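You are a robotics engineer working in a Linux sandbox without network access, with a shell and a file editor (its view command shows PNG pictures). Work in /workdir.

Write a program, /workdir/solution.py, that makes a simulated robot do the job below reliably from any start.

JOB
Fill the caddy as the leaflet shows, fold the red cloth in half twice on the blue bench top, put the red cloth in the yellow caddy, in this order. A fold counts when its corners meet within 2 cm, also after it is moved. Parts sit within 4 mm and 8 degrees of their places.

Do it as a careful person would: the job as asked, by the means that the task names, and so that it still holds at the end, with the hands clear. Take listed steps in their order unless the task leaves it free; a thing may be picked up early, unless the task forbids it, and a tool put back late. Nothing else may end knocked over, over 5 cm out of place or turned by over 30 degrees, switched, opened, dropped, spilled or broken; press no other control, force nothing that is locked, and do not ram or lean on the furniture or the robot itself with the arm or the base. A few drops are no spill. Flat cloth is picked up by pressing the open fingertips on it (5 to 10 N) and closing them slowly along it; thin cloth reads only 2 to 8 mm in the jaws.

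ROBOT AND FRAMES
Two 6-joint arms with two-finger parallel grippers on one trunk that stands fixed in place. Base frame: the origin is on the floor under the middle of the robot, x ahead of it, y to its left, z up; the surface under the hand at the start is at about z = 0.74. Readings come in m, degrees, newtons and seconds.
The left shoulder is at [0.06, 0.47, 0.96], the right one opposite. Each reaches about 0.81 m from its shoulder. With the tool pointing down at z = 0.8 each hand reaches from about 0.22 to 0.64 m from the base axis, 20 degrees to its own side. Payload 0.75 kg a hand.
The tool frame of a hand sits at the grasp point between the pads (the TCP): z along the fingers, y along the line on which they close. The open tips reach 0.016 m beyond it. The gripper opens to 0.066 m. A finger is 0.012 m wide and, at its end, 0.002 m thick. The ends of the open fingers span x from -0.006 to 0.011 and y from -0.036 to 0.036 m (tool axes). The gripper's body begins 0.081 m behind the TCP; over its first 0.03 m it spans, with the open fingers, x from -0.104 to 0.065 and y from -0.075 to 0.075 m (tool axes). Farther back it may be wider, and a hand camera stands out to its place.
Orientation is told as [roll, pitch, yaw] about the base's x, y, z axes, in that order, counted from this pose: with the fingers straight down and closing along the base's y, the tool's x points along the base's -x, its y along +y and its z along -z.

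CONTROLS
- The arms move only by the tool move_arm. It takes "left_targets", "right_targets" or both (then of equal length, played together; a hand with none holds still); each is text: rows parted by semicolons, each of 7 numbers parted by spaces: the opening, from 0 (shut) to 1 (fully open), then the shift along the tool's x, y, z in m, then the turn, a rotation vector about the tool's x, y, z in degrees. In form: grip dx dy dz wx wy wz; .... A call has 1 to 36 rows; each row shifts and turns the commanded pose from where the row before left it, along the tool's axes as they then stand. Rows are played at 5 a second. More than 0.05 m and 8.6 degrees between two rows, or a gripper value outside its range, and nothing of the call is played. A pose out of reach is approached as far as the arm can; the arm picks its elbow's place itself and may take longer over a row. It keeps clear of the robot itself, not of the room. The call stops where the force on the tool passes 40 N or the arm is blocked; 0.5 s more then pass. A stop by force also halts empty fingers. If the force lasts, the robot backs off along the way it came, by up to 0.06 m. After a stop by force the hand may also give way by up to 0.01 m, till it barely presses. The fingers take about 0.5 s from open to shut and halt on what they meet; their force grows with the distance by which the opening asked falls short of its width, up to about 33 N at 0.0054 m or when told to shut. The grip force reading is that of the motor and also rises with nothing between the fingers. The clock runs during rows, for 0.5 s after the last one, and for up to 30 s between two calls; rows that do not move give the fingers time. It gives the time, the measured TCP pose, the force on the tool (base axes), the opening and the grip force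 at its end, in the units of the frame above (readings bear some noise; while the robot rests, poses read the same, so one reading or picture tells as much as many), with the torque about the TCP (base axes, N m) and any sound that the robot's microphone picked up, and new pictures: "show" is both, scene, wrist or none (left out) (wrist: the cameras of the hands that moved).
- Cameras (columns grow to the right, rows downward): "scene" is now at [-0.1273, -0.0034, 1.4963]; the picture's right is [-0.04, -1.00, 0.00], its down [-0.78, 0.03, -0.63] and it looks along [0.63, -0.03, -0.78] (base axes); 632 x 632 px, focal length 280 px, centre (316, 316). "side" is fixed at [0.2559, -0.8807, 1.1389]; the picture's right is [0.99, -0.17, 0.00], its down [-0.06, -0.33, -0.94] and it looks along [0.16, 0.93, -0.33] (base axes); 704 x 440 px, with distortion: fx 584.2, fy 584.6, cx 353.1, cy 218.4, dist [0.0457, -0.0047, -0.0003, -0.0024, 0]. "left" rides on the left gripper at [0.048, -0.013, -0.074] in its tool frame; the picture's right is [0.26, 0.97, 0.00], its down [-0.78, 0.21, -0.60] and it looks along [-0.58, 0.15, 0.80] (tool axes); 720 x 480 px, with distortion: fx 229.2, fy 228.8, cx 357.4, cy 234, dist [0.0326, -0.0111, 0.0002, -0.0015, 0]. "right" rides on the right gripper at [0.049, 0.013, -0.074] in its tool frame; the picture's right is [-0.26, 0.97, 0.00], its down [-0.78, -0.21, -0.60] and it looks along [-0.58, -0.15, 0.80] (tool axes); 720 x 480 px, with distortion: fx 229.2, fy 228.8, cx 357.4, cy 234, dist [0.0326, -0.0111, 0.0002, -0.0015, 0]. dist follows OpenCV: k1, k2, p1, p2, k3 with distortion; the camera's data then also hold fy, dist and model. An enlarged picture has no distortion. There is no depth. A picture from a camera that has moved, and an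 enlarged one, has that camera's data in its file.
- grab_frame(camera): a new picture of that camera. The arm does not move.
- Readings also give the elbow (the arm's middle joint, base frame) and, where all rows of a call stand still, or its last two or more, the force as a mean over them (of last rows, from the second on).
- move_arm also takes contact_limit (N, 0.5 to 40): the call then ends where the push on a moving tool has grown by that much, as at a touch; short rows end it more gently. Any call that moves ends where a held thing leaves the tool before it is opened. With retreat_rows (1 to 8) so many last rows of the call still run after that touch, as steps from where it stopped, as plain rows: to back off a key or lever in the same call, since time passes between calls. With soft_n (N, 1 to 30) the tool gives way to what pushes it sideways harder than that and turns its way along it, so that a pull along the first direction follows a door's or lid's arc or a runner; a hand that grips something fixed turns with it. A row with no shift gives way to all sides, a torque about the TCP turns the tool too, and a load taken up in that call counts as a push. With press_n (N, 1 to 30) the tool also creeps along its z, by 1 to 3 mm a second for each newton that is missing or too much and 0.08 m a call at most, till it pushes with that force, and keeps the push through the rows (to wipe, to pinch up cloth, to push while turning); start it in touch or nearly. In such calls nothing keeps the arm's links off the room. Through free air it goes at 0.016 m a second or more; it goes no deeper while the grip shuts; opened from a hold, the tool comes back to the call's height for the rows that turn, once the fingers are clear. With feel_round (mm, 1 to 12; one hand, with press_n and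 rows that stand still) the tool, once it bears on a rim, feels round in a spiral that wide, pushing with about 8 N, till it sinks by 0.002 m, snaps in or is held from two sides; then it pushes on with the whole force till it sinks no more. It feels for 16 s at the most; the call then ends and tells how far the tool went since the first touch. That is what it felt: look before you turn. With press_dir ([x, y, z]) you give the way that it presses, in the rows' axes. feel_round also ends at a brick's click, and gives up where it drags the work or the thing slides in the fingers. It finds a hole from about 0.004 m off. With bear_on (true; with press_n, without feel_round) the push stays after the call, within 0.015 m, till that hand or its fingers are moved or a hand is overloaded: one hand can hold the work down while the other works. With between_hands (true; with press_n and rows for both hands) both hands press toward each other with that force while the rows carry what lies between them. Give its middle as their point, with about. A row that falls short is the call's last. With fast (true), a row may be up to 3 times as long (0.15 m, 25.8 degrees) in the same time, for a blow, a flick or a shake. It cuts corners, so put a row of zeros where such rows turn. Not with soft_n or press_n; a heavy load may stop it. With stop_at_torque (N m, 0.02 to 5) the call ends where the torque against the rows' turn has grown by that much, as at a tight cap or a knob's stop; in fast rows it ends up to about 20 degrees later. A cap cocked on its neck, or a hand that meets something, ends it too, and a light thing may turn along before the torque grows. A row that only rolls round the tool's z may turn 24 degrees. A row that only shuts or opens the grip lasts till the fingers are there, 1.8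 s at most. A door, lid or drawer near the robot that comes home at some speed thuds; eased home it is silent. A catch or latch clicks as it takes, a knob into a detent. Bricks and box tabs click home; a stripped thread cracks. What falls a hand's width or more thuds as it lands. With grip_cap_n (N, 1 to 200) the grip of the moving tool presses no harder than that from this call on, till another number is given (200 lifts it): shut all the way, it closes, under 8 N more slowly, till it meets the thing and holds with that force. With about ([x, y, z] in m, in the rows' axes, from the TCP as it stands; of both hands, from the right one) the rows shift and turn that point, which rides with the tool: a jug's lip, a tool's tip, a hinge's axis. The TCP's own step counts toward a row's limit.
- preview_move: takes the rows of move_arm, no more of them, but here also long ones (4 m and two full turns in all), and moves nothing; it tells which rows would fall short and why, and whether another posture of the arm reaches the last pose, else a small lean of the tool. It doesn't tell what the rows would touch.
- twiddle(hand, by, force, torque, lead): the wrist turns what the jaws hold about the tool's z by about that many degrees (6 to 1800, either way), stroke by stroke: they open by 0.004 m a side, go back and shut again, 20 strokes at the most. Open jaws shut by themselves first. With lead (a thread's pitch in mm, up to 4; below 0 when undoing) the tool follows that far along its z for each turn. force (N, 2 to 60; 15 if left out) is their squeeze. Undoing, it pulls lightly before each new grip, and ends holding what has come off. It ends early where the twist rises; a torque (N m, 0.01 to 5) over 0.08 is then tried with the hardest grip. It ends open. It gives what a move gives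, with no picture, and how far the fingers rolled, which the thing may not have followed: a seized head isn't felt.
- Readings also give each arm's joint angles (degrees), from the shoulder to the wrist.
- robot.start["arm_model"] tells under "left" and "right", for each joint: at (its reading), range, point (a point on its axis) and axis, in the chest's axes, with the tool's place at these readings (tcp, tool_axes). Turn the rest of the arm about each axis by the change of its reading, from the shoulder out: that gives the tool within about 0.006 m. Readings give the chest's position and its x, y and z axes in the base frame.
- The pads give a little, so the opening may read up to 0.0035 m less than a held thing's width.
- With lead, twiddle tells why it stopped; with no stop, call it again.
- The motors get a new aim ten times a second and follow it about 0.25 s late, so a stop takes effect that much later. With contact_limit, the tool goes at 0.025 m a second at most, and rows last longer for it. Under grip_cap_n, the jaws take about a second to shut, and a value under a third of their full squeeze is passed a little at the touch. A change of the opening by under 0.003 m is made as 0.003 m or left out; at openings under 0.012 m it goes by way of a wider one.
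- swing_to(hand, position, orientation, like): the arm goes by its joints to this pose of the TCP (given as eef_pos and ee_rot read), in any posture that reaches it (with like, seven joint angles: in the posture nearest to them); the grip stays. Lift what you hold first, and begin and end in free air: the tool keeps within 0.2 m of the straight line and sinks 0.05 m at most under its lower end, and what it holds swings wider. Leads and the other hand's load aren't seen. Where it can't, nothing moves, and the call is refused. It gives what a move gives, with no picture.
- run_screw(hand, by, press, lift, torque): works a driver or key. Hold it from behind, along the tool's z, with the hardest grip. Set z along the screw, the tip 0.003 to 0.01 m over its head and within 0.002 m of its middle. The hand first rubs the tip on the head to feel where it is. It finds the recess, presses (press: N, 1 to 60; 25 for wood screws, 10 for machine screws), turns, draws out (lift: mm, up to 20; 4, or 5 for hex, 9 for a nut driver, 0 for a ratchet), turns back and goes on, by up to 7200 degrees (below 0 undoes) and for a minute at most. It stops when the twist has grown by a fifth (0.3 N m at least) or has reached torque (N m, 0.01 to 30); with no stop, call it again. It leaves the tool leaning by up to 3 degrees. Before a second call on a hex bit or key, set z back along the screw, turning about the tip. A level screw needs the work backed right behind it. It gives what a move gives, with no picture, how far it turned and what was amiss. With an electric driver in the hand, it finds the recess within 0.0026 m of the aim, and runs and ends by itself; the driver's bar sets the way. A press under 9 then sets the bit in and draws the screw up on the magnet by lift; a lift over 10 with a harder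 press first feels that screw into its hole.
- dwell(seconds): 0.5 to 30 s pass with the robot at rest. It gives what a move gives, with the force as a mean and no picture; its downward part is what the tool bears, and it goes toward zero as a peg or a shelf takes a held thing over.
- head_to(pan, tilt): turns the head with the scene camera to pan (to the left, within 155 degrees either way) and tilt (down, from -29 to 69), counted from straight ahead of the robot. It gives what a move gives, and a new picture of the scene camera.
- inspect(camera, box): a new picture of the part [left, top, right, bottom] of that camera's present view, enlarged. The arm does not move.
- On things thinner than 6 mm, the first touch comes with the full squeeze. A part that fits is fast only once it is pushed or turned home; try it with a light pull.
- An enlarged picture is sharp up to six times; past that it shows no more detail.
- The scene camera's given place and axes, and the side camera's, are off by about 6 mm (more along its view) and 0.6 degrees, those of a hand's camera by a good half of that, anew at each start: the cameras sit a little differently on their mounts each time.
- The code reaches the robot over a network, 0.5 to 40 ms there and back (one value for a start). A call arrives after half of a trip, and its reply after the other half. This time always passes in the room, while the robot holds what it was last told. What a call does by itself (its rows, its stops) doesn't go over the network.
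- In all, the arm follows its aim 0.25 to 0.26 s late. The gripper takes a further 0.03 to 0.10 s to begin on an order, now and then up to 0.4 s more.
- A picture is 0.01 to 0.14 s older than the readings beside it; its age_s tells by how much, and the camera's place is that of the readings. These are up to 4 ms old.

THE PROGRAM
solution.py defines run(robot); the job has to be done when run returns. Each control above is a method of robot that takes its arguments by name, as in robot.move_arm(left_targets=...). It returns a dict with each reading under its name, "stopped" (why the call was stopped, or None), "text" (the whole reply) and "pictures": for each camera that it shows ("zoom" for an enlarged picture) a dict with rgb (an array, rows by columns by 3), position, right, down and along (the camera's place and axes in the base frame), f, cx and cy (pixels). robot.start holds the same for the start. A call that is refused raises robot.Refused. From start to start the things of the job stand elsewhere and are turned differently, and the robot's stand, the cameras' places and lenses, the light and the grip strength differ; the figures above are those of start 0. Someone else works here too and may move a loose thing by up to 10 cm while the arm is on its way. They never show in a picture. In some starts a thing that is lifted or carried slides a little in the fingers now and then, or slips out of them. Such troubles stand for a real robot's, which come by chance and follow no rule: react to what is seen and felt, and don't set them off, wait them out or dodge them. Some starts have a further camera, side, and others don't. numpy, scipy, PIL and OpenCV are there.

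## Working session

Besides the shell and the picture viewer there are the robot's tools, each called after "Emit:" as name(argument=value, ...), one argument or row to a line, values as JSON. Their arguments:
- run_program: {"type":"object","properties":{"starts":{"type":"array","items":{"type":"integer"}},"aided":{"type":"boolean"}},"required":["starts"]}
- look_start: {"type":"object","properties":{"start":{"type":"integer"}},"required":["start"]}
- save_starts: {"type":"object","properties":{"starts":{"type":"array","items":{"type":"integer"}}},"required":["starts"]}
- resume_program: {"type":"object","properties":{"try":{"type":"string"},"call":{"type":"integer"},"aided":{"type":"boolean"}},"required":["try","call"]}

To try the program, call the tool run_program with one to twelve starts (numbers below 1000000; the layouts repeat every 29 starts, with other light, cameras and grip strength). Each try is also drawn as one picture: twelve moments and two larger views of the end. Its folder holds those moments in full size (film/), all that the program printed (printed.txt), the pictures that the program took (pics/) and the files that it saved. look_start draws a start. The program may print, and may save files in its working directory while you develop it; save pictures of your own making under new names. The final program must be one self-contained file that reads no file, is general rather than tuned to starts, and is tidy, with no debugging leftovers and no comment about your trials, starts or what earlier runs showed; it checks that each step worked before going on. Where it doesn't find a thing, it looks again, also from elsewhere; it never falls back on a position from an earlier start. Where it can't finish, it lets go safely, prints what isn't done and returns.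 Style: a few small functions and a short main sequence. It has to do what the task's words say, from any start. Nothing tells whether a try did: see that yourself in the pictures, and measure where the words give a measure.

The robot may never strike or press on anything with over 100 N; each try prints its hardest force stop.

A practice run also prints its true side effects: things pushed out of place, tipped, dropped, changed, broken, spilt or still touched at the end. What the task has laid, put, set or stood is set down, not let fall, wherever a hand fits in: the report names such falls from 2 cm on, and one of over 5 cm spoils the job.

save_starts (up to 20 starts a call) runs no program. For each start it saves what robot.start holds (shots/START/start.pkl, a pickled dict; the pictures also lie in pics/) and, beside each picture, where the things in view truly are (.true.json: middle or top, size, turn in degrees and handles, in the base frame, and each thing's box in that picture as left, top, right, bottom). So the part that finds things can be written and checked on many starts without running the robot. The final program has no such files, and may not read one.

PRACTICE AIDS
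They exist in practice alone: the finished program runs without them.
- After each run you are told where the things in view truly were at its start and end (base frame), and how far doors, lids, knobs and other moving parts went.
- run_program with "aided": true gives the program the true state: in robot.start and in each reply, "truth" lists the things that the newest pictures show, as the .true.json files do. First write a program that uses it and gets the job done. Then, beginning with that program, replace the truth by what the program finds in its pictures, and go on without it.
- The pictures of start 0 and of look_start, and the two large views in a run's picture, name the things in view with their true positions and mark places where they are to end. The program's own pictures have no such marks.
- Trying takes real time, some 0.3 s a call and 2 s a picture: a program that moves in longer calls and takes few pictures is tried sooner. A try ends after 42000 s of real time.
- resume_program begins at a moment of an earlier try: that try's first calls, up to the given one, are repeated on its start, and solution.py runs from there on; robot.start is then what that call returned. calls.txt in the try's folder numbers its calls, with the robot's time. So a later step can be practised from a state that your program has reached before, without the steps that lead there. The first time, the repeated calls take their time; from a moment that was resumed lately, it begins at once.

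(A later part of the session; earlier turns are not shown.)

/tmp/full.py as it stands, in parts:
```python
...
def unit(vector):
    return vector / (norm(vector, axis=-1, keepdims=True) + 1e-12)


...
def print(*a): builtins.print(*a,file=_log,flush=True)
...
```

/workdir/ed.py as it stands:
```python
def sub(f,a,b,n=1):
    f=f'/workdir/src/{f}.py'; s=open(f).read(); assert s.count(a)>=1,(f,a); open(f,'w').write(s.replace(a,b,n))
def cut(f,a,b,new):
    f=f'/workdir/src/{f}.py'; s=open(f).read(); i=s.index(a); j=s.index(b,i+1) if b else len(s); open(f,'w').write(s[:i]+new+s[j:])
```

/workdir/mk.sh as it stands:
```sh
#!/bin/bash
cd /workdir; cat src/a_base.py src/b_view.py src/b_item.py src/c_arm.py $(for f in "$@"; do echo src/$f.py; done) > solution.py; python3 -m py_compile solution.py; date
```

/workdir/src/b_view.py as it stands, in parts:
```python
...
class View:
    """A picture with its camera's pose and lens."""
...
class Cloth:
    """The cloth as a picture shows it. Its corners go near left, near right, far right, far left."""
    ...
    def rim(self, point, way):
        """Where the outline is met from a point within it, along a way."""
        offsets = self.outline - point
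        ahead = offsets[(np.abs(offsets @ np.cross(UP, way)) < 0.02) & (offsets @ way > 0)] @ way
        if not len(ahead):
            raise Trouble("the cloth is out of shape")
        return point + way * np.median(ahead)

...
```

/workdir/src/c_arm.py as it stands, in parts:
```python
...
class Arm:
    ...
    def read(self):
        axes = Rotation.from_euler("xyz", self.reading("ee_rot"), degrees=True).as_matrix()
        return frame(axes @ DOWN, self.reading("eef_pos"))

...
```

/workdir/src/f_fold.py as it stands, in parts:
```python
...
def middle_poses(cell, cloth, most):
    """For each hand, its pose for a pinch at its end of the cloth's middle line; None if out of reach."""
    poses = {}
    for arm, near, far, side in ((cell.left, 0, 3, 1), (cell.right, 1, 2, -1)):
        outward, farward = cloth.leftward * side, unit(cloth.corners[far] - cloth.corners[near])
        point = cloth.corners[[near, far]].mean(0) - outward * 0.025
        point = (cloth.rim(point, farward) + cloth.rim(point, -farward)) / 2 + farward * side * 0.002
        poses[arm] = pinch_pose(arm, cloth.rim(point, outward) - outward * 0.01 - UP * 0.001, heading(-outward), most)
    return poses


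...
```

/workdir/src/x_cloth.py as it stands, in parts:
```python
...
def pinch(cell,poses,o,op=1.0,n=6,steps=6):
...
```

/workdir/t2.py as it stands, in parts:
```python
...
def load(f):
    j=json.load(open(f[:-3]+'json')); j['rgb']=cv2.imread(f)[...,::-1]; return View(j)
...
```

Emit:
run_program(
  starts=[5,8,13,19,26,20,6,12,14,21,2,18],
  aided=true,
)

```text
start 5: the program ran to its end; ended at 103 s after 79 calls; force stops 0; side effects: none; picture: runs/105_start5/film.png
truly, at the start (base frame, m): red capped bottle middle [0.425, -0.064, 0.782], turned -15.0 degrees; green capped bottle middle [0.255, -0.274, 0.782], turned 129.0 degrees; blue capped bottle middle [0.324, -0.402, 0.782], turned 24.0 degrees; purple capped bottle middle [0.341, -0.031, 0.782], turned 10.0 degrees; small spirit bottle middle [0.258, -0.141, 0.785], turned -146.0 degrees; thermometer case middle [0.545, -0.059, 0.807], turned -55.0 degrees; black labelling marker middle [0.518, -0.02, 0.807], turned -55.0 degrees; red cloth middle [0.401, 0.272, 0.741], its own corners [[0.262, 0.482, 0.741], [0.234, 0.1, 0.742], [0.531, 0.069, 0.741], [0.559, 0.45, 0.741]], 100% lying open; blue bench top top [0.56, 0.105, 0.74], turned -90.0 degrees; yellow caddy top [0.507, -0.285, 0.745], turned 81.0 degrees; yellow caddy middle [0.511, -0.257, 0.757], turned 81.0 degrees; pen stand middle [0.531, -0.039, 0.755], turned -55.0 degrees
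truly, at the end (base frame, m): red capped bottle middle [0.425, -0.064, 0.782], turned -15.0 degrees; green capped bottle middle [0.255, -0.274, 0.782], turned 129.0 degrees; blue capped bottle middle [0.324, -0.402, 0.782], turned 24.0 degrees; purple capped bottle middle [0.341, -0.039, 0.782], turned 11.0 degrees; small spirit bottle middle [0.258, -0.141, 0.785], turned -146.0 degrees; thermometer case middle [0.545, -0.059, 0.807], turned -55.0 degrees; black labelling marker middle [0.518, -0.02, 0.807], turned -55.0 degrees; red cloth middle [0.397, 0.196, 0.742], its own corners [[0.464, 0.396, 0.741], [0.464, 0.013, 0.741], [0.464, 0.006, 0.742], [0.467, 0.384, 0.742]], 53% lying open; blue bench top top [0.56, 0.105, 0.74], turned -90.0 degrees; yellow caddy top [0.507, -0.285, 0.745], turned 81.0 degrees; blue cool pack middle [0.31, -0.905, 0.748], turned -6.0 degrees

start 8: the program ran to its end; ended at 96 s after 84 calls; force stops 0; side effects: caddy green on the floor; picture: runs/105_start8/film.png
truly, at the start (base frame, m): red capped bottle middle [0.301, -0.214, 0.782], turned -134.0 degrees; green capped bottle middle [0.348, 0.022, 0.782], turned -23.0 degrees; blue capped bottle middle [0.331, -0.366, 0.782], turned 43.0 degrees; purple capped bottle middle [0.292, -0.295, 0.782], turned -166.0 degrees; small spirit bottle middle [0.321, -0.09, 0.785], turned 96.0 degrees; thermometer case middle [0.649, 0.074, 0.807], turned -92.0 degrees; black labelling marker middle [0.65, 0.122, 0.807], turned -92.0 degrees; red cloth middle [0.459, 0.298, 0.741], its own corners [[0.291, 0.485, 0.741], [0.32, 0.103, 0.742], [0.618, 0.117, 0.741], [0.589, 0.498, 0.741]], 100% lying open; blue bench top top [0.61, 0.155, 0.74],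 turned -90.0 degrees; yellow caddy top [0.575, -0.189, 0.745], turned -130.0 degrees; pen stand middle [0.65, 0.098, 0.755], turned -92.0 degrees; yellow caddy middle [0.557, -0.21, 0.757], turned -130.0 degrees
truly, at the end (base frame, m): red capped bottle middle [0.301, -0.214, 0.782], turned -134.0 degrees; green capped bottle middle [0.732, -0.148, 0.018], turned 29.0 degrees; blue capped bottle middle [0.331, -0.366, 0.782], turned 43.0 degrees; purple capped bottle middle [0.292, -0.295, 0.782], turned -166.0 degrees; small spirit bottle middle [0.321, -0.09, 0.785], turned 96.0 degrees; thermometer case middle [0.649, 0.074, 0.807], turned -92.0 degrees; black labelling marker middle [0.65, 0.122, 0.807], turned -92.0 degrees; red cloth middle [0.412, 0.21, 0.742], its own corners [[0.45, 0.43, 0.741], [0.512, 0.056, 0.741], [0.447, -0.003, 0.741], [0.499, 0.374, 0.741]], 58% lying open; blue bench top top [0.61, 0.155, 0.74], turned -90.0 degrees; yellow caddy top [0.575, -0.189, 0.745], turned -130.0 degrees; blue cool pack middle [0.36, -0.855, 0.748], turned -6.0 degrees

start 13: the program ran to its end; ended at 338 s after 260 calls; force stops 0; side effects: caddy green on the floor; picture: runs/105_start13/film.png
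truly, at the start (base frame, m): red capped bottle middle [0.283, -0.189, 0.782], turned -89.0 degrees; green capped bottle middle [0.312, -0.008, 0.782], turned -150.0 degrees; blue capped bottle middle [0.361, -0.354, 0.782], turned -113.0 degrees; purple capped bottle middle [0.32, -0.129, 0.782], turned 176.0 degrees; small spirit bottle middle [0.489, 0.02, 0.785], turned 104.0 degrees; thermometer case middle [0.65, 0.046, 0.807], turned -92.0 degrees; black labelling marker middle [0.651, 0.094, 0.807], turned -92.0 degrees; red cloth middle [0.447, 0.284, 0.741], its own corners [[0.285, 0.476, 0.741], [0.302, 0.094, 0.742], [0.6, 0.098, 0.741], [0.583, 0.479, 0.741]], 100% lying open; blue bench top top [0.61, 0.155, 0.74], turned -90.0 degrees; yellow caddy top [0.505, -0.122, 0.745], turned -90.0 degrees; pen stand middle [0.651, 0.07, 0.755], turned -92.0 degrees; yellow caddy middle [0.505, -0.15, 0.757], turned -90.0 degrees
truly, at the end (base frame, m): red capped bottle middle [0.283, -0.189, 0.782], turned -89.0 degrees; green capped bottle middle [0.352, -0.07, 0.018], turned -111.0 degrees; blue capped bottle middle [0.361, -0.354, 0.782], turned -113.0 degrees; purple capped bottle middle [0.32, -0.129, 0.782], turned 176.0 degrees; small spirit bottle middle [0.488, 0.019, 0.785], turned 105.0 degrees; thermometer case middle [0.65, 0.046, 0.807], turned -92.0 degrees; black labelling marker middle [0.651, 0.094, 0.807], turned -92.0 degrees; red cloth middle [0.422, 0.215, 0.743], its own corners [[0.463, 0.423, 0.741], [0.486, 0.042, 0.741], [0.472, 0.015, 0.755], [0.515, 0.391, 0.741]], 57% lying open; blue bench top top [0.61, 0.155, 0.74], turned -90.0 degrees; yellow caddy top [0.505, -0.122, 0.745], turned -90.0 degrees; blue cool pack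 middle [0.36, -0.855, 0.748], turned -6.0 degrees

start 19: the program ran to its end; ended at 80 s after 65 calls; force stops 0; side effects: none; picture: runs/105_start19/film.png
truly, at the start (base frame, m): red capped bottle middle [0.289, -0.35, 0.782], turned 92.0 degrees; green capped bottle middle [0.371, -0.133, 0.782], turned 115.0 degrees; blue capped bottle middle [0.24, -0.276, 0.782], turned -91.0 degrees; purple capped bottle middle [0.265, -0.432, 0.782], turned -9.0 degrees; small spirit bottle middle [0.232, -0.227, 0.785], turned -100.0 degrees; thermometer case middle [0.604, -0.099, 0.807], turned -100.0 degrees; black labelling marker middle [0.612, -0.052, 0.807], turned -100.0 degrees; red cloth middle [0.418, 0.088, 0.741], its own corners [[0.254, 0.279, 0.741], [0.274, -0.103, 0.742], [0.573, -0.097, 0.741], [0.553, 0.285, 0.741]], 100% lying open; blue bench top top [0.56, 0.005, 0.74], turned -90.0 degrees; yellow caddy top [0.509, -0.32, 0.745], turned -172.0 degrees; yellow caddy middle [0.481, -0.324, 0.757], turned -172.0 degrees; pen stand middle [0.608, -0.076, 0.755], turned -100.0 degrees; leaflet middle [0.769, 0.062, 0.873], turned -94.0 degrees
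truly, at the end (base frame, m): red capped bottle middle [0.289, -0.35, 0.782], turned 92.0 degrees; green capped bottle middle [0.37, -0.152, 0.782], turned 107.0 degrees; blue capped bottle middle [0.24, -0.276, 0.782], turned -91.0 degrees; purple capped bottle middle [0.265, -0.432, 0.782], turned -9.0 degrees; small spirit bottle middle [0.232, -0.227, 0.785], turned -100.0 degrees; thermometer case middle [0.604, -0.099, 0.807], turned -100.0 degrees; black labelling marker middle [0.612, -0.052, 0.807], turned -100.0 degrees; red cloth middle [0.404, 0.199, 0.742], its own corners [[0.473, 0.399, 0.741], [0.468, 0.016, 0.741], [0.468, 0.005, 0.742], [0.475, 0.386, 0.743]], 53% lying open; blue bench top top [0.56, 0.005, 0.74], turned -90.0 degrees; yellow caddy top [0.509, -0.32, 0.745], turned -172.0 degrees

start 26: the program ran to its end; ended at 97 s after 83 calls; force stops 0; side effects: none; picture: runs/105_start26/film.png
truly, at the start (base frame, m): red capped bottle middle [0.277, -0.309, 0.782], turned 68.0 degrees; green capped bottle middle [0.304, -0.063, 0.782], turned 6.0 degrees; blue capped bottle middle [0.363, -0.399, 0.782], turned 19.0 degrees; purple capped bottle middle [0.257, -0.128, 0.782], turned -160.0 degrees; small spirit bottle middle [0.481, -0.031, 0.785], turned 89.0 degrees; thermometer case middle [0.607, -0.023, 0.807], turned -87.0 degrees; black labelling marker middle [0.605, 0.024, 0.807], turned -87.0 degrees; red cloth middle [0.414, 0.266, 0.741], its own corners [[0.259, 0.464, 0.741], [0.261, 0.082, 0.742], [0.56, 0.074, 0.741], [0.558, 0.456, 0.741]], 100% lying open; blue bench top top [0.56, 0.105, 0.74], turned -90.0 degrees; yellow caddy top [0.445, -0.22, 0.745], turned 0.0 degrees; yellow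 caddy middle [0.473, -0.22, 0.757], turned 0.0 degrees; pen stand middle [0.606, 0.001, 0.755], turned -87.0 degrees
truly, at the end (base frame, m): red capped bottle middle [0.277, -0.309, 0.782], turned 68.0 degrees; green capped bottle middle [0.303, -0.063, 0.782], turned -10.0 degrees; blue capped bottle middle [0.363, -0.399, 0.782], turned 19.0 degrees; purple capped bottle middle [0.257, -0.128, 0.782], turned -160.0 degrees; small spirit bottle middle [0.481, -0.031, 0.785], turned 89.0 degrees; thermometer case middle [0.607, -0.023, 0.807], turned -87.0 degrees; black labelling marker middle [0.605, 0.024, 0.807], turned -87.0 degrees; red cloth middle [0.405, 0.21, 0.742], its own corners [[0.447, 0.418, 0.741], [0.474, 0.038, 0.741], [0.472, 0.009, 0.741], [0.494, 0.391, 0.741]], 59% lying open; blue bench top top [0.56, 0.105, 0.74], turned -90.0 degrees; yellow caddy top [0.445, -0.22, 0.745], turned 0.0 degrees; blue cool pack middle [0.31, -0.905, 0.748], turned -6.0 degrees

start 20: the program ran to its end; ended at 85 s after 66 calls; force stops 0; side effects: none; picture: runs/105_start20/film.png
truly, at the start (base frame, m): red capped bottle middle [0.25, -0.37, 0.782], turned -162.0 degrees; green capped bottle middle [0.357, -0.086, 0.782], turned -113.0 degrees; blue capped bottle middle [0.317, -0.362, 0.782], turned -67.0 degrees; purple capped bottle middle [0.346, -0.226, 0.782], turned -123.0 degrees; small spirit bottle middle [0.342, -0.148, 0.785], turned -35.0 degrees; thermometer case middle [0.61, -0.069, 0.807], turned -84.0 degrees; black labelling marker middle [0.606, -0.021, 0.807], turned -84.0 degrees; red cloth middle [0.397, 0.171, 0.741], its own corners [[0.242, 0.369, 0.741], [0.245, -0.014, 0.742], [0.543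, -0.021, 0.741], [0.541, 0.361, 0.741]], 100% lying open; blue bench top top [0.56, 0.055, 0.74], turned -90.0 degrees; yellow caddy top [0.567, -0.257, 0.745], turned 178.0 degrees; yellow caddy middle [0.539, -0.256, 0.757], turned 178.0 degrees; pen stand middle [0.608, -0.045, 0.755], turned -84.0 degrees
truly, at the end (base frame, m): red capped bottle middle [0.25, -0.37, 0.782], turned -162.0 degrees; green capped bottle middle [0.357, -0.086, 0.782], turned -113.0 degrees; blue capped bottle middle [0.317, -0.362, 0.782], turned -67.0 degrees; purple capped bottle middle [0.346, -0.226, 0.782], turned -123.0 degrees; small spirit bottle middle [0.342, -0.148, 0.785], turned -35.0 degrees; thermometer case middle [0.61, -0.069, 0.807], turned -84.0 degrees; black labelling marker middle [0.606, -0.021, 0.807], turned -84.0 degrees; red cloth middle [0.402, 0.188, 0.743], its own corners [[0.449, 0.392, 0.741], [0.458, 0.012, 0.741], [0.469, -0.013, 0.741], [0.493, 0.369, 0.741]], 59% lying open; blue bench top top [0.56, 0.055, 0.74], turned -90.0 degrees; yellow caddy top [0.567, -0.257, 0.745], turned 178.0 degrees

start 6: the program ran to its end; ended at 81 s after 67 calls; force stops 0; side effects: none; picture: runs/105_start6/film.png
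truly, at the start (base frame, m): red capped bottle middle [0.347, -0.332, 0.782], turned 48.0 degrees; green capped bottle middle [0.399, -0.254, 0.782], turned -22.0 degrees; blue capped bottle middle [0.354, -0.482, 0.782], turned -89.0 degrees; purple capped bottle middle [0.318, -0.593, 0.782], turned -29.0 degrees; small spirit bottle middle [0.311, -0.209, 0.785], turned -120.0 degrees; thermometer case middle [0.661, -0.174, 0.807], turned -106.0 degrees; black labelling marker middle [0.674, -0.128, 0.807], turned -106.0 degrees; red cloth middle [0.455, 0.02, 0.741], its own corners [[0.285, 0.205, 0.741], [0.318, -0.176, 0.742], [0.616, -0.159, 0.741], [0.583, 0.221, 0.741]], 100% lying open; blue bench top top [0.61, -0.095, 0.74], turned -90.0 degrees; yellow caddy top [0.574, -0.518, 0.745], turned 119.0 degrees; yellow caddy middle [0.56, -0.494, 0.757], turned 119.0 degrees; pen stand middle [0.667, -0.151, 0.755], turned -106.0 degrees
truly, at the end (base frame, m): red capped bottle middle [0.347, -0.332, 0.782], turned 48.0 degrees; green capped bottle middle [0.399, -0.254, 0.782], turned -22.0 degrees; blue capped bottle middle [0.354, -0.482, 0.782], turned -89.0 degrees; purple capped bottle middle [0.318, -0.593, 0.782], turned -29.0 degrees; small spirit bottle middle [0.311, -0.209, 0.785], turned -120.0 degrees; thermometer case middle [0.661, -0.174, 0.807], turned -106.0 degrees; black labelling marker middle [0.674, -0.128, 0.807], turned -106.0 degrees; red cloth middle [0.419, 0.181, 0.742], its own corners [[0.471, 0.386, 0.741], [0.472, 0.004, 0.741], [0.479, -0.021, 0.741], [0.512, 0.358, 0.741]], 58% lying open; blue bench top top [0.61, -0.095, 0.74], turned -90.0 degrees; yellow caddy top [0.574, -0.518, 0.745], turned 119.0 degrees

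start 12: the program ran to its end; ended at 83 s after 70 calls; force stops 0; side effects: none; picture: runs/105_start12/film.png
truly, at the start (base frame, m): red capped bottle middle [0.269, -0.446, 0.782], turned -63.0 degrees; green capped bottle middle [0.274, -0.356, 0.782], turned -107.0 degrees; blue capped bottle middle [0.263, -0.554, 0.782], turned -49.0 degrees; purple capped bottle middle [0.42, -0.227, 0.782], turned 9.0 degrees; small spirit bottle middle [0.35, -0.222, 0.785], turned 122.0 degrees; thermometer case middle [0.643, -0.229, 0.807], turned -94.0 degrees; black labelling marker middle [0.646, -0.181, 0.807], turned -94.0 degrees; red cloth middle [0.415, 0.072, 0.741], its own corners [[0.259, 0.269, 0.741], [0.263, -0.113, 0.742], [0.562, -0.119, 0.741], [0.558, 0.263, 0.741]], 100% lying open; blue bench top top [0.56, -0.095, 0.74], turned -90.0 degrees; yellow caddy top [0.467, -0.477, 0.745], turned 75.0 degrees; yellow caddy middle [0.474, -0.45, 0.757], turned 75.0 degrees; leaflet middle [0.682, 0.089, 0.873], turned -89.0 degrees; pen stand middle [0.645, -0.205, 0.755], turned -94.0 degrees
truly, at the end (base frame, m): red capped bottle middle [0.269, -0.446, 0.782], turned -63.0 degrees; green capped bottle middle [0.274, -0.356, 0.782], turned -107.0 degrees; blue capped bottle middle [0.263, -0.554, 0.782], turned -49.0 degrees; purple capped bottle middle [0.42, -0.227, 0.782], turned 9.0 degrees; small spirit bottle middle [0.35, -0.222, 0.785], turned 122.0 degrees; thermometer case middle [0.643, -0.229, 0.807], turned -94.0 degrees; black labelling marker middle [0.646, -0.181, 0.807], turned -94.0 degrees; red cloth middle [0.403, 0.187, 0.742], its own corners [[0.445, 0.394, 0.741], [0.468, 0.013, 0.741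], [0.472, -0.013, 0.741], [0.489, 0.367, 0.741]], 59% lying open; blue bench top top [0.56, -0.095, 0.74], turned -90.0 degrees; yellow caddy top [0.467, -0.477, 0.745], turned 75.0 degrees; yellow caddy middle [0.474, -0.45, 0.757], turned 75.0 degrees

start 14: the program ran to its end; ended at 81 s after 68 calls; force stops 0; side effects: none; picture: runs/105_start14/film.png
truly, at the start (base frame, m): red capped bottle middle [0.285, -0.339, 0.782], turned -99.0 degrees; green capped bottle middle [0.22, -0.378, 0.782], turned 176.0 degrees; blue capped bottle middle [0.285, -0.238, 0.782], turned -159.0 degrees; purple capped bottle middle [0.408, -0.484, 0.782], turned 85.0 degrees; small spirit bottle middle [0.252, -0.16, 0.785], turned 67.0 degrees; thermometer case middle [0.606, -0.09, 0.807], turned -92.0 degrees; black labelling marker middle [0.608, -0.042, 0.807], turned -92.0 degrees; red cloth middle [0.387, 0.146, 0.741], its own corners [[0.242, 0.352, 0.741], [0.225, -0.031, 0.742], [0.523, -0.053, 0.741], [0.54, 0.328, 0.741]], 100% lying open; blue bench top top [0.56, 0.005, 0.74], turned -90.0 degrees; yellow caddy top [0.455, -0.272, 0.745], turned -90.0 degrees; yellow caddy middle [0.455, -0.3, 0.757], turned -90.0 degrees; pen stand middle [0.607, -0.066, 0.755], turned -92.0 degrees
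truly, at the end (base frame, m): red capped bottle middle [0.285, -0.339, 0.782], turned -99.0 degrees; green capped bottle middle [0.22, -0.378, 0.782], turned 176.0 degrees; blue capped bottle middle [0.285, -0.238, 0.782], turned -159.0 degrees; purple capped bottle middle [0.408, -0.484, 0.782], turned 85.0 degrees; small spirit bottle middle [0.252, -0.16, 0.785], turned 67.0 degrees; thermometer case middle [0.606, -0.09, 0.807], turned -92.0 degrees; black labelling marker middle [0.608, -0.042, 0.807], turned -92.0 degrees; red cloth middle [0.397, 0.2, 0.742], its own corners [[0.438, 0.409, 0.741], [0.465, 0.029, 0.741], [0.463, -0.002, 0.741], [0.484, 0.379, 0.741]], 58% lying open; blue bench top top [0.56, 0.005, 0.74], turned -90.0 degrees; yellow caddy top [0.455, -0.272, 0.745], turned -90.0 degrees

start 21: the program ran to its end; ended at 85 s after 72 calls; force stops 0; side effects: none; picture: runs/105_start21/film.png
truly, at the start (base frame, m): red capped bottle middle [0.276, -0.443, 0.782], turned 178.0 degrees; green capped bottle middle [0.284, -0.244, 0.782], turned 101.0 degrees; blue capped bottle middle [0.326, -0.587, 0.782], turned 141.0 degrees; purple capped bottle middle [0.334, -0.172, 0.782], turned 89.0 degrees; small spirit bottle middle [0.439, -0.173, 0.785], turned -179.0 degrees; thermometer case middle [0.614, -0.236, 0.807], turned -87.0 degrees; black labelling marker middle [0.612, -0.188, 0.807], turned -87.0 degrees; red cloth middle [0.377, 0.079, 0.741], its own corners [[0.209, 0.266, 0.741], [0.237, -0.115, 0.742], [0.536, -0.102, 0.741], [0.508, 0.278, 0.741]], 100% lying open; blue bench top top [0.56, -0.045, 0.74], turned -90.0 degrees; yellow caddy top [0.447, -0.434, 0.745], turned 91.0 degrees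; yellow caddy middle [0.447, -0.406, 0.757], turned 91.0 degrees; pen stand middle [0.613, -0.212, 0.755], turned -87.0 degrees
truly, at the end (base frame, m): red capped bottle middle [0.276, -0.443, 0.782], turned 178.0 degrees; green capped bottle middle [0.284, -0.244, 0.782], turned 101.0 degrees; blue capped bottle middle [0.326, -0.587, 0.782], turned 141.0 degrees; purple capped bottle middle [0.334, -0.172, 0.782], turned 89.0 degrees; small spirit bottle middle [0.439, -0.173, 0.785], turned -179.0 degrees; thermometer case middle [0.614, -0.236, 0.807], turned -87.0 degrees; black labelling marker middle [0.612, -0.188, 0.807], turned -87.0 degrees; red cloth middle [0.401, 0.192, 0.742], its own corners [[0.443, 0.399, 0.741], [0.467, 0.018, 0.741], [0.472, -0.008, 0.741], [0.486, 0.373, 0.741]], 58% lying open; blue bench top top [0.56, -0.045, 0.74], turned -90.0 degrees; yellow caddy top [0.447, -0.434, 0.745], turned 91.0 degrees

start 2: the program ran to its end; ended at 80 s after 68 calls; force stops 0; side effects: none; picture: runs/105_start2/film.png
truly, at the start (base frame, m): red capped bottle middle [0.282, -0.304, 0.782], turned -56.0 degrees; green capped bottle middle [0.397, -0.052, 0.782], turned 5.0 degrees; blue capped bottle middle [0.316, -0.368, 0.782], turned 23.0 degrees; purple capped bottle middle [0.464, -0.014, 0.782], turned 4.0 degrees; small spirit bottle middle [0.246, -0.028, 0.785], turned -48.0 degrees; thermometer case middle [0.563, -0.085, 0.807], turned -83.0 degrees; black labelling marker middle [0.558, -0.037, 0.807], turned -83.0 degrees; red cloth middle [0.399, 0.239, 0.741], its own corners [[0.241, 0.434, 0.741], [0.25, 0.052, 0.742], [0.549, 0.05, 0.741], [0.539, 0.432, 0.741]], 100% lying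 open; blue bench top top [0.56, 0.105, 0.74], turned -90.0 degrees; yellow caddy top [0.516, -0.311, 0.745], turned 104.0 degrees; yellow caddy middle [0.509, -0.284, 0.757], turned 104.0 degrees; pen stand middle [0.561, -0.061, 0.755], turned -83.0 degrees; leaflet middle [0.725, 0.28, 0.873], turned -100.0 degrees
truly, at the end (base frame, m): red capped bottle middle [0.282, -0.304, 0.782], turned -56.0 degrees; green capped bottle middle [0.397, -0.052, 0.782], turned 5.0 degrees; blue capped bottle middle [0.316, -0.368, 0.782], turned 23.0 degrees; purple capped bottle middle [0.464, -0.014, 0.782], turned 4.0 degrees; small spirit bottle middle [0.246, -0.028, 0.785], turned -47.0 degrees; thermometer case middle [0.563, -0.085, 0.807], turned -83.0 degrees; black labelling marker middle [0.558, -0.037, 0.807], turned -83.0 degrees; red cloth middle [0.406, 0.205, 0.742], its own corners [[0.448, 0.413, 0.741], [0.471, 0.032, 0.741], [0.476, 0.004, 0.741], [0.494, 0.386, 0.741]], 58% lying open; blue bench top top [0.56, 0.105, 0.74], turned -90.0 degrees; yellow caddy top [0.516, -0.311, 0.745], turned 104.0 degrees; blue cool pack middle [0.31, -0.905, 0.748], turned -6.0 degrees

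start 18: the program ran to its end; ended at 92 s after 79 calls; force stops 0; side effects: none; picture: runs/105_start18/film.png
truly, at the start (base frame, m): red capped bottle middle [0.262, -0.442, 0.782], turned -156.0 degrees; green capped bottle middle [0.267, -0.274, 0.782], turned 77.0 degrees; blue capped bottle middle [0.276, -0.057, 0.782], turned 17.0 degrees; purple capped bottle middle [0.418, -0.019, 0.782], turned -122.0 degrees; small spirit bottle middle [0.265, -0.355, 0.785], turned -49.0 degrees; thermometer case middle [0.607, 0.036, 0.807], turned -89.0 degrees; black labelling marker middle [0.605, 0.084, 0.807], turned -89.0 degrees; red cloth middle [0.407, 0.264, 0.741], its own corners [[0.26, 0.468, 0.741], [0.247, 0.086, 0.742], [0.545, 0.067, 0.741], [0.558, 0.448, 0.741]], 100% lying open; blue bench top top [0.56, 0.105, 0.74], turned -90.0 degrees; yellow caddy top [0.531, -0.277, 0.745], turned 139.0 degrees; pen stand middle [0.606, 0.06, 0.755], turned -89.0 degrees; yellow caddy middle [0.51, -0.259, 0.757], turned 139.0 degrees; leaflet middle [0.776, 0.231, 0.873], turned -92.0 degrees
truly, at the end (base frame, m): red capped bottle middle [0.262, -0.442, 0.782], turned -156.0 degrees; green capped bottle middle [0.267, -0.274, 0.782], turned 77.0 degrees; blue capped bottle middle [0.232, -0.049, 0.758], turned 81.0 degrees; purple capped bottle middle [0.416, -0.033, 0.782], turned -122.0 degrees; small spirit bottle middle [0.265, -0.355, 0.785], turned -49.0 degrees; thermometer case middle [0.607, 0.036, 0.807], turned -89.0 degrees; black labelling marker middle [0.605, 0.084, 0.807], turned -89.0 degrees; red cloth middle [0.4, 0.197, 0.743], its own corners [[0.445, 0.404, 0.741], [0.465, 0.024, 0.741],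 [0.465, -0.005, 0.741], [0.492, 0.376, 0.741]], 60% lying open; blue bench top top [0.56, 0.105, 0.74], turned -90.0 degrees; yellow caddy top [0.531, -0.277, 0.745], turned 139.0 degrees; blue cool pack middle [0.31, -0.905, 0.748], turned -6.0 degrees
```

```bash
cd /workdir && for s in 5 19 26 20 6 12 14 21 2 18 8; do echo "== $s"; grep -E "^(Q|L|drawn) " runs/105_start$s/log.txt | cut -c1-170; done
```

```text
== 5
Q | t6 14 [24, 18] =9 g21 | t8 3 [17, 22] =8 g25
drawn [25, 19]
L hang left [-1, 21, -130] [5, 9, -123] right [-10, -5, -132] [8, -15, -127] pairs 15 21 bend [0.53, 0.65]
L down left [124, 20, -9] [126, 8, -8] right [124, -1, -12] [125, -9, -11] pairs 12 8 bend [0.25, 0.67]
== 19
Q | t6 9 [28, 15] =-4 g21 | t6 -8 [16, 28] =4 g23
drawn [27, 14]
L hang left [8, 20, -130] [14, 6, -125] right [0, -1, -132] [30, -15, -117] pairs 16 36 bend [0.53, 0.65]
L down left [131, 19, -10] [133, 6, -8] right [123, -2, -10] [122, -14, -9] pairs 13 12 bend [0.25, 0.71]
== 26
Q | t6 -46 [16, 26] =-36 g22 | t14 -8 [15, 23] =0 g20
drawn [16, 13]
L hang left [-5, 22, -110] [22, -4, -145] right [11, 1, -130] [26, -25, -121] pairs 52 31 bend [0.54, 0.57]
L down left [101, 29, -9] [149, 2, -9] right [128, 9, -11] [127, -20, -11] pairs 56 29 bend [0.25, 0.6]
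== 20
Q | t6 -64 [15, 30] =-49 g20 | t6 -9 [21, 20] =-9 g24
drawn [13, 17]
L hang left [20, 21, -111] [29, -4, -144] right [4, 6, -131] [36, -21, -120] pairs 42 43 bend [0.54, 0.64]
L down left [110, 22, -7] [154, -2, -7] right [118, 5, -10] [131, -20, -10] pairs 50 28 bend [0.25, 0.7]
== 6
Q | t6 -42 [16, 23] =-35 g20 | t6 -3 [16, 24] =5 g22
drawn [17, 13]
L hang left [7, 23, -108] [13, -4, -143] right [5, 4, -132] [13, -22, -122] pairs 45 29 bend [0.56, 0.67]
L down left [105, 23, -8] [145, -6, -8] right [113, 1, -9] [125, -24, -9] pairs 49 28 bend [0.29, 0.7]
== 12
Q | t6 -60 [14, 31] =-43 g22 | t6 -12 [17, 23] =-6 g22
drawn [13, 10]
L hang left [12, 23, -111] [32, -6, -144] right [8, 3, -130] [43, -23, -117] pairs 48 45 bend [0.55, 0.64]
L down left [108, 24, -9] [150, -2, -9] right [128, 8, -9] [133, -18, -9] pairs 50 26 bend [0.26, 0.71]
== 14
Q | t6 -49 [14, 28] =-35 g23 | t6 -4 [15, 24] =5 g23
drawn [14, 9]
L hang left [16, 24, -106] [24, -7, -144] right [10, 2, -132] [37, -28, -117] pairs 50 43 bend [0.53, 0.64]
L down left [103, 26, -9] [148, -3, -9] right [130, 10, -6] [127, -21, -6] pairs 54 31 bend [0.26, 0.71]
== 21
Q | t6 -40 [18, 25] =-34 g22 | t6 -3 [18, 23] =3 g26
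drawn [16, 12]
L hang left [1, 26, -109] [20, 0, -143] right [8, 6, -131] [16, -19, -125] pairs 47 27 bend [0.55, 0.64]
L down left [104, 26, -8] [146, -1, -8] right [122, 8, -11] [127, -18, -11] pairs 50 26 bend [0.26, 0.69]
== 2
Q | t6 -51 [15, 26] =-41 g20 | t16 -4 [17, 22] =1 g22
drawn [16, 15]
L hang left [12, 26, -111] [24, -1, -146] right [7, 5, -131] [18, -21, -127] pairs 46 29 bend [0.54, 0.49]
L down left [106, 33, -7] [151, 4, -7] right [123, 12, -10] [128, -16, -10] pairs 54 28 bend [0.25, 0.49]
== 18
Q | t6 -43 [17, 28] =-32 g22 | t12 0 [20, 19] =-1 g22
drawn [17, 17]
L hang left [-3, 19, -110] [20, -8, -144] right [11, -1, -128] [22, -28, -122] pairs 49 30 bend [0.53, 0.6]
L down left [100, 23, -9] [147, -5, -9] right [128, 2, -8] [128, -27, -8] pairs 55 29 bend [0.25, 0.61]
== 8
Q | t6 -46 [20, 21] =-45 g19 | t20 67 [16, 18] =68 g22
drawn [23, 21]
L hang left [21, 40, -105] [32, -17, -139] right [13, 26, -166] [29, -28, -85] pairs 67 99 bend [0.56, 0.4]
L down left [102, 44, -7] [151, -11, -7] right [155, 34, -15] [92, -24, -15] pairs 74 86 bend [0.26, 0.4]
```

```bash
cd /workdir && cat > t50.py <<'E'
import sys,pickle,types
src=''.join(open(f'/workdir/src/{n}.py').read() for n in 'a_base b_view b_item c_arm d_fill e_haul f_fold'.split())
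exec(src)
np.set_printoptions(precision=3,suppress=True,linewidth=170)
def unpack(d):
    v=View.__new__(View); v.rgb=cv2.imdecode(d['rgb'],1).astype(np.float32); v.pose=v.told=d['pose']; v.focal=d['focal']; v.centre=d['centre']; v.dist=d['dist']; return v
def loads(f):
    f=open(f,'rb')
    while True:
        try: yield pickle.load(f)
        except EOFError: return
if __name__=='__main__':
  for s in sys.argv[1:]:
    for d in loads(f'runs/{s}/pinch.pkl'):
        c=Cloth(unpack(d['before'])); print(s,c.corners[:,:2].tolist())
        for near,far,side in ((0,3,1),(1,2,-1)):
            outward,farward=c.leftward*side,unit(c.corners[far]-c.corners[near])
            p=c.corners[[near,far]].mean(0)-outward*.025
            print(side,(c.rim(p,farward)-p)@farward,(c.rim(p,-farward)-p)@farward)
        cv2.imwrite('v/a.png',c.view.rgb[...,::-1])
E
python3 t50.py 105_start19 105_start12 105_start20
```

```text
105_start19 [[0.25804567163684167, 0.2702703636648764], [0.27440585710218623, -0.10906262294759098], [0.5720595812874901, -0.10532145248435315], [0.5543991311297967, 0.273503153074612]]
1 0.08842102391433043 -0.08583181655347615
-1 0.15005928457283457 -0.15183895650755425
105_start12 [[0.2642938949800564, 0.27331323758036413], [0.26951478687281605, -0.10738055865042809], [0.5663570149662936, -0.1123865860497463], [0.5625640977716255, 0.266997682816624]]
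1 0.09228120621587005 -0.1496724350856969
-1 0.14990705755954717 -0.15191219447907406
105_start20 [[0.24452216152358586, 0.37083172511222456], [0.24952697358363857, -0.010200570206534781], [0.5463677749928858, -0.014815089779043972], [0.5415628236312093, 0.3644029584241588]]
1 0.09104617063018441 -0.14926303742209687
-1 0.1503151624478953 -0.15192510418737384[ WARN:0@0.219] global loadsave.cpp:1063 imwrite_ Unsupported depth image for selected encoder is fallbacked to CV_8U.
```

View /workdir/v/a.png

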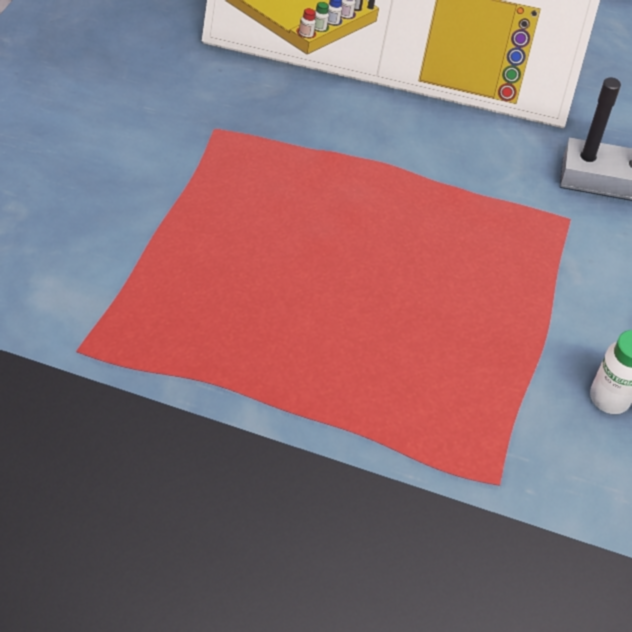

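```bash
cd /workdir && export PYTHONPATH=/workdir && python3 - <<'E'
from ed import *
sub('f_fold',"mean(0) - outward * 0.025","mean(0) - outward * 0.036")
E
sed -i 's/outward\*.025/outward*.036/' t50.py; python3 t50.py $(cd runs; ls -d 105_*) 2>/dev/null | grep -v start | awk '{printf "%d:%.0f/%.0f ", $1,$2*1000,$3*1000}'; ./mk.sh d_fill e_haul f_fold x_dev x_dev2 g_main j2
```

```text
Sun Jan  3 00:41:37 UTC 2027
```

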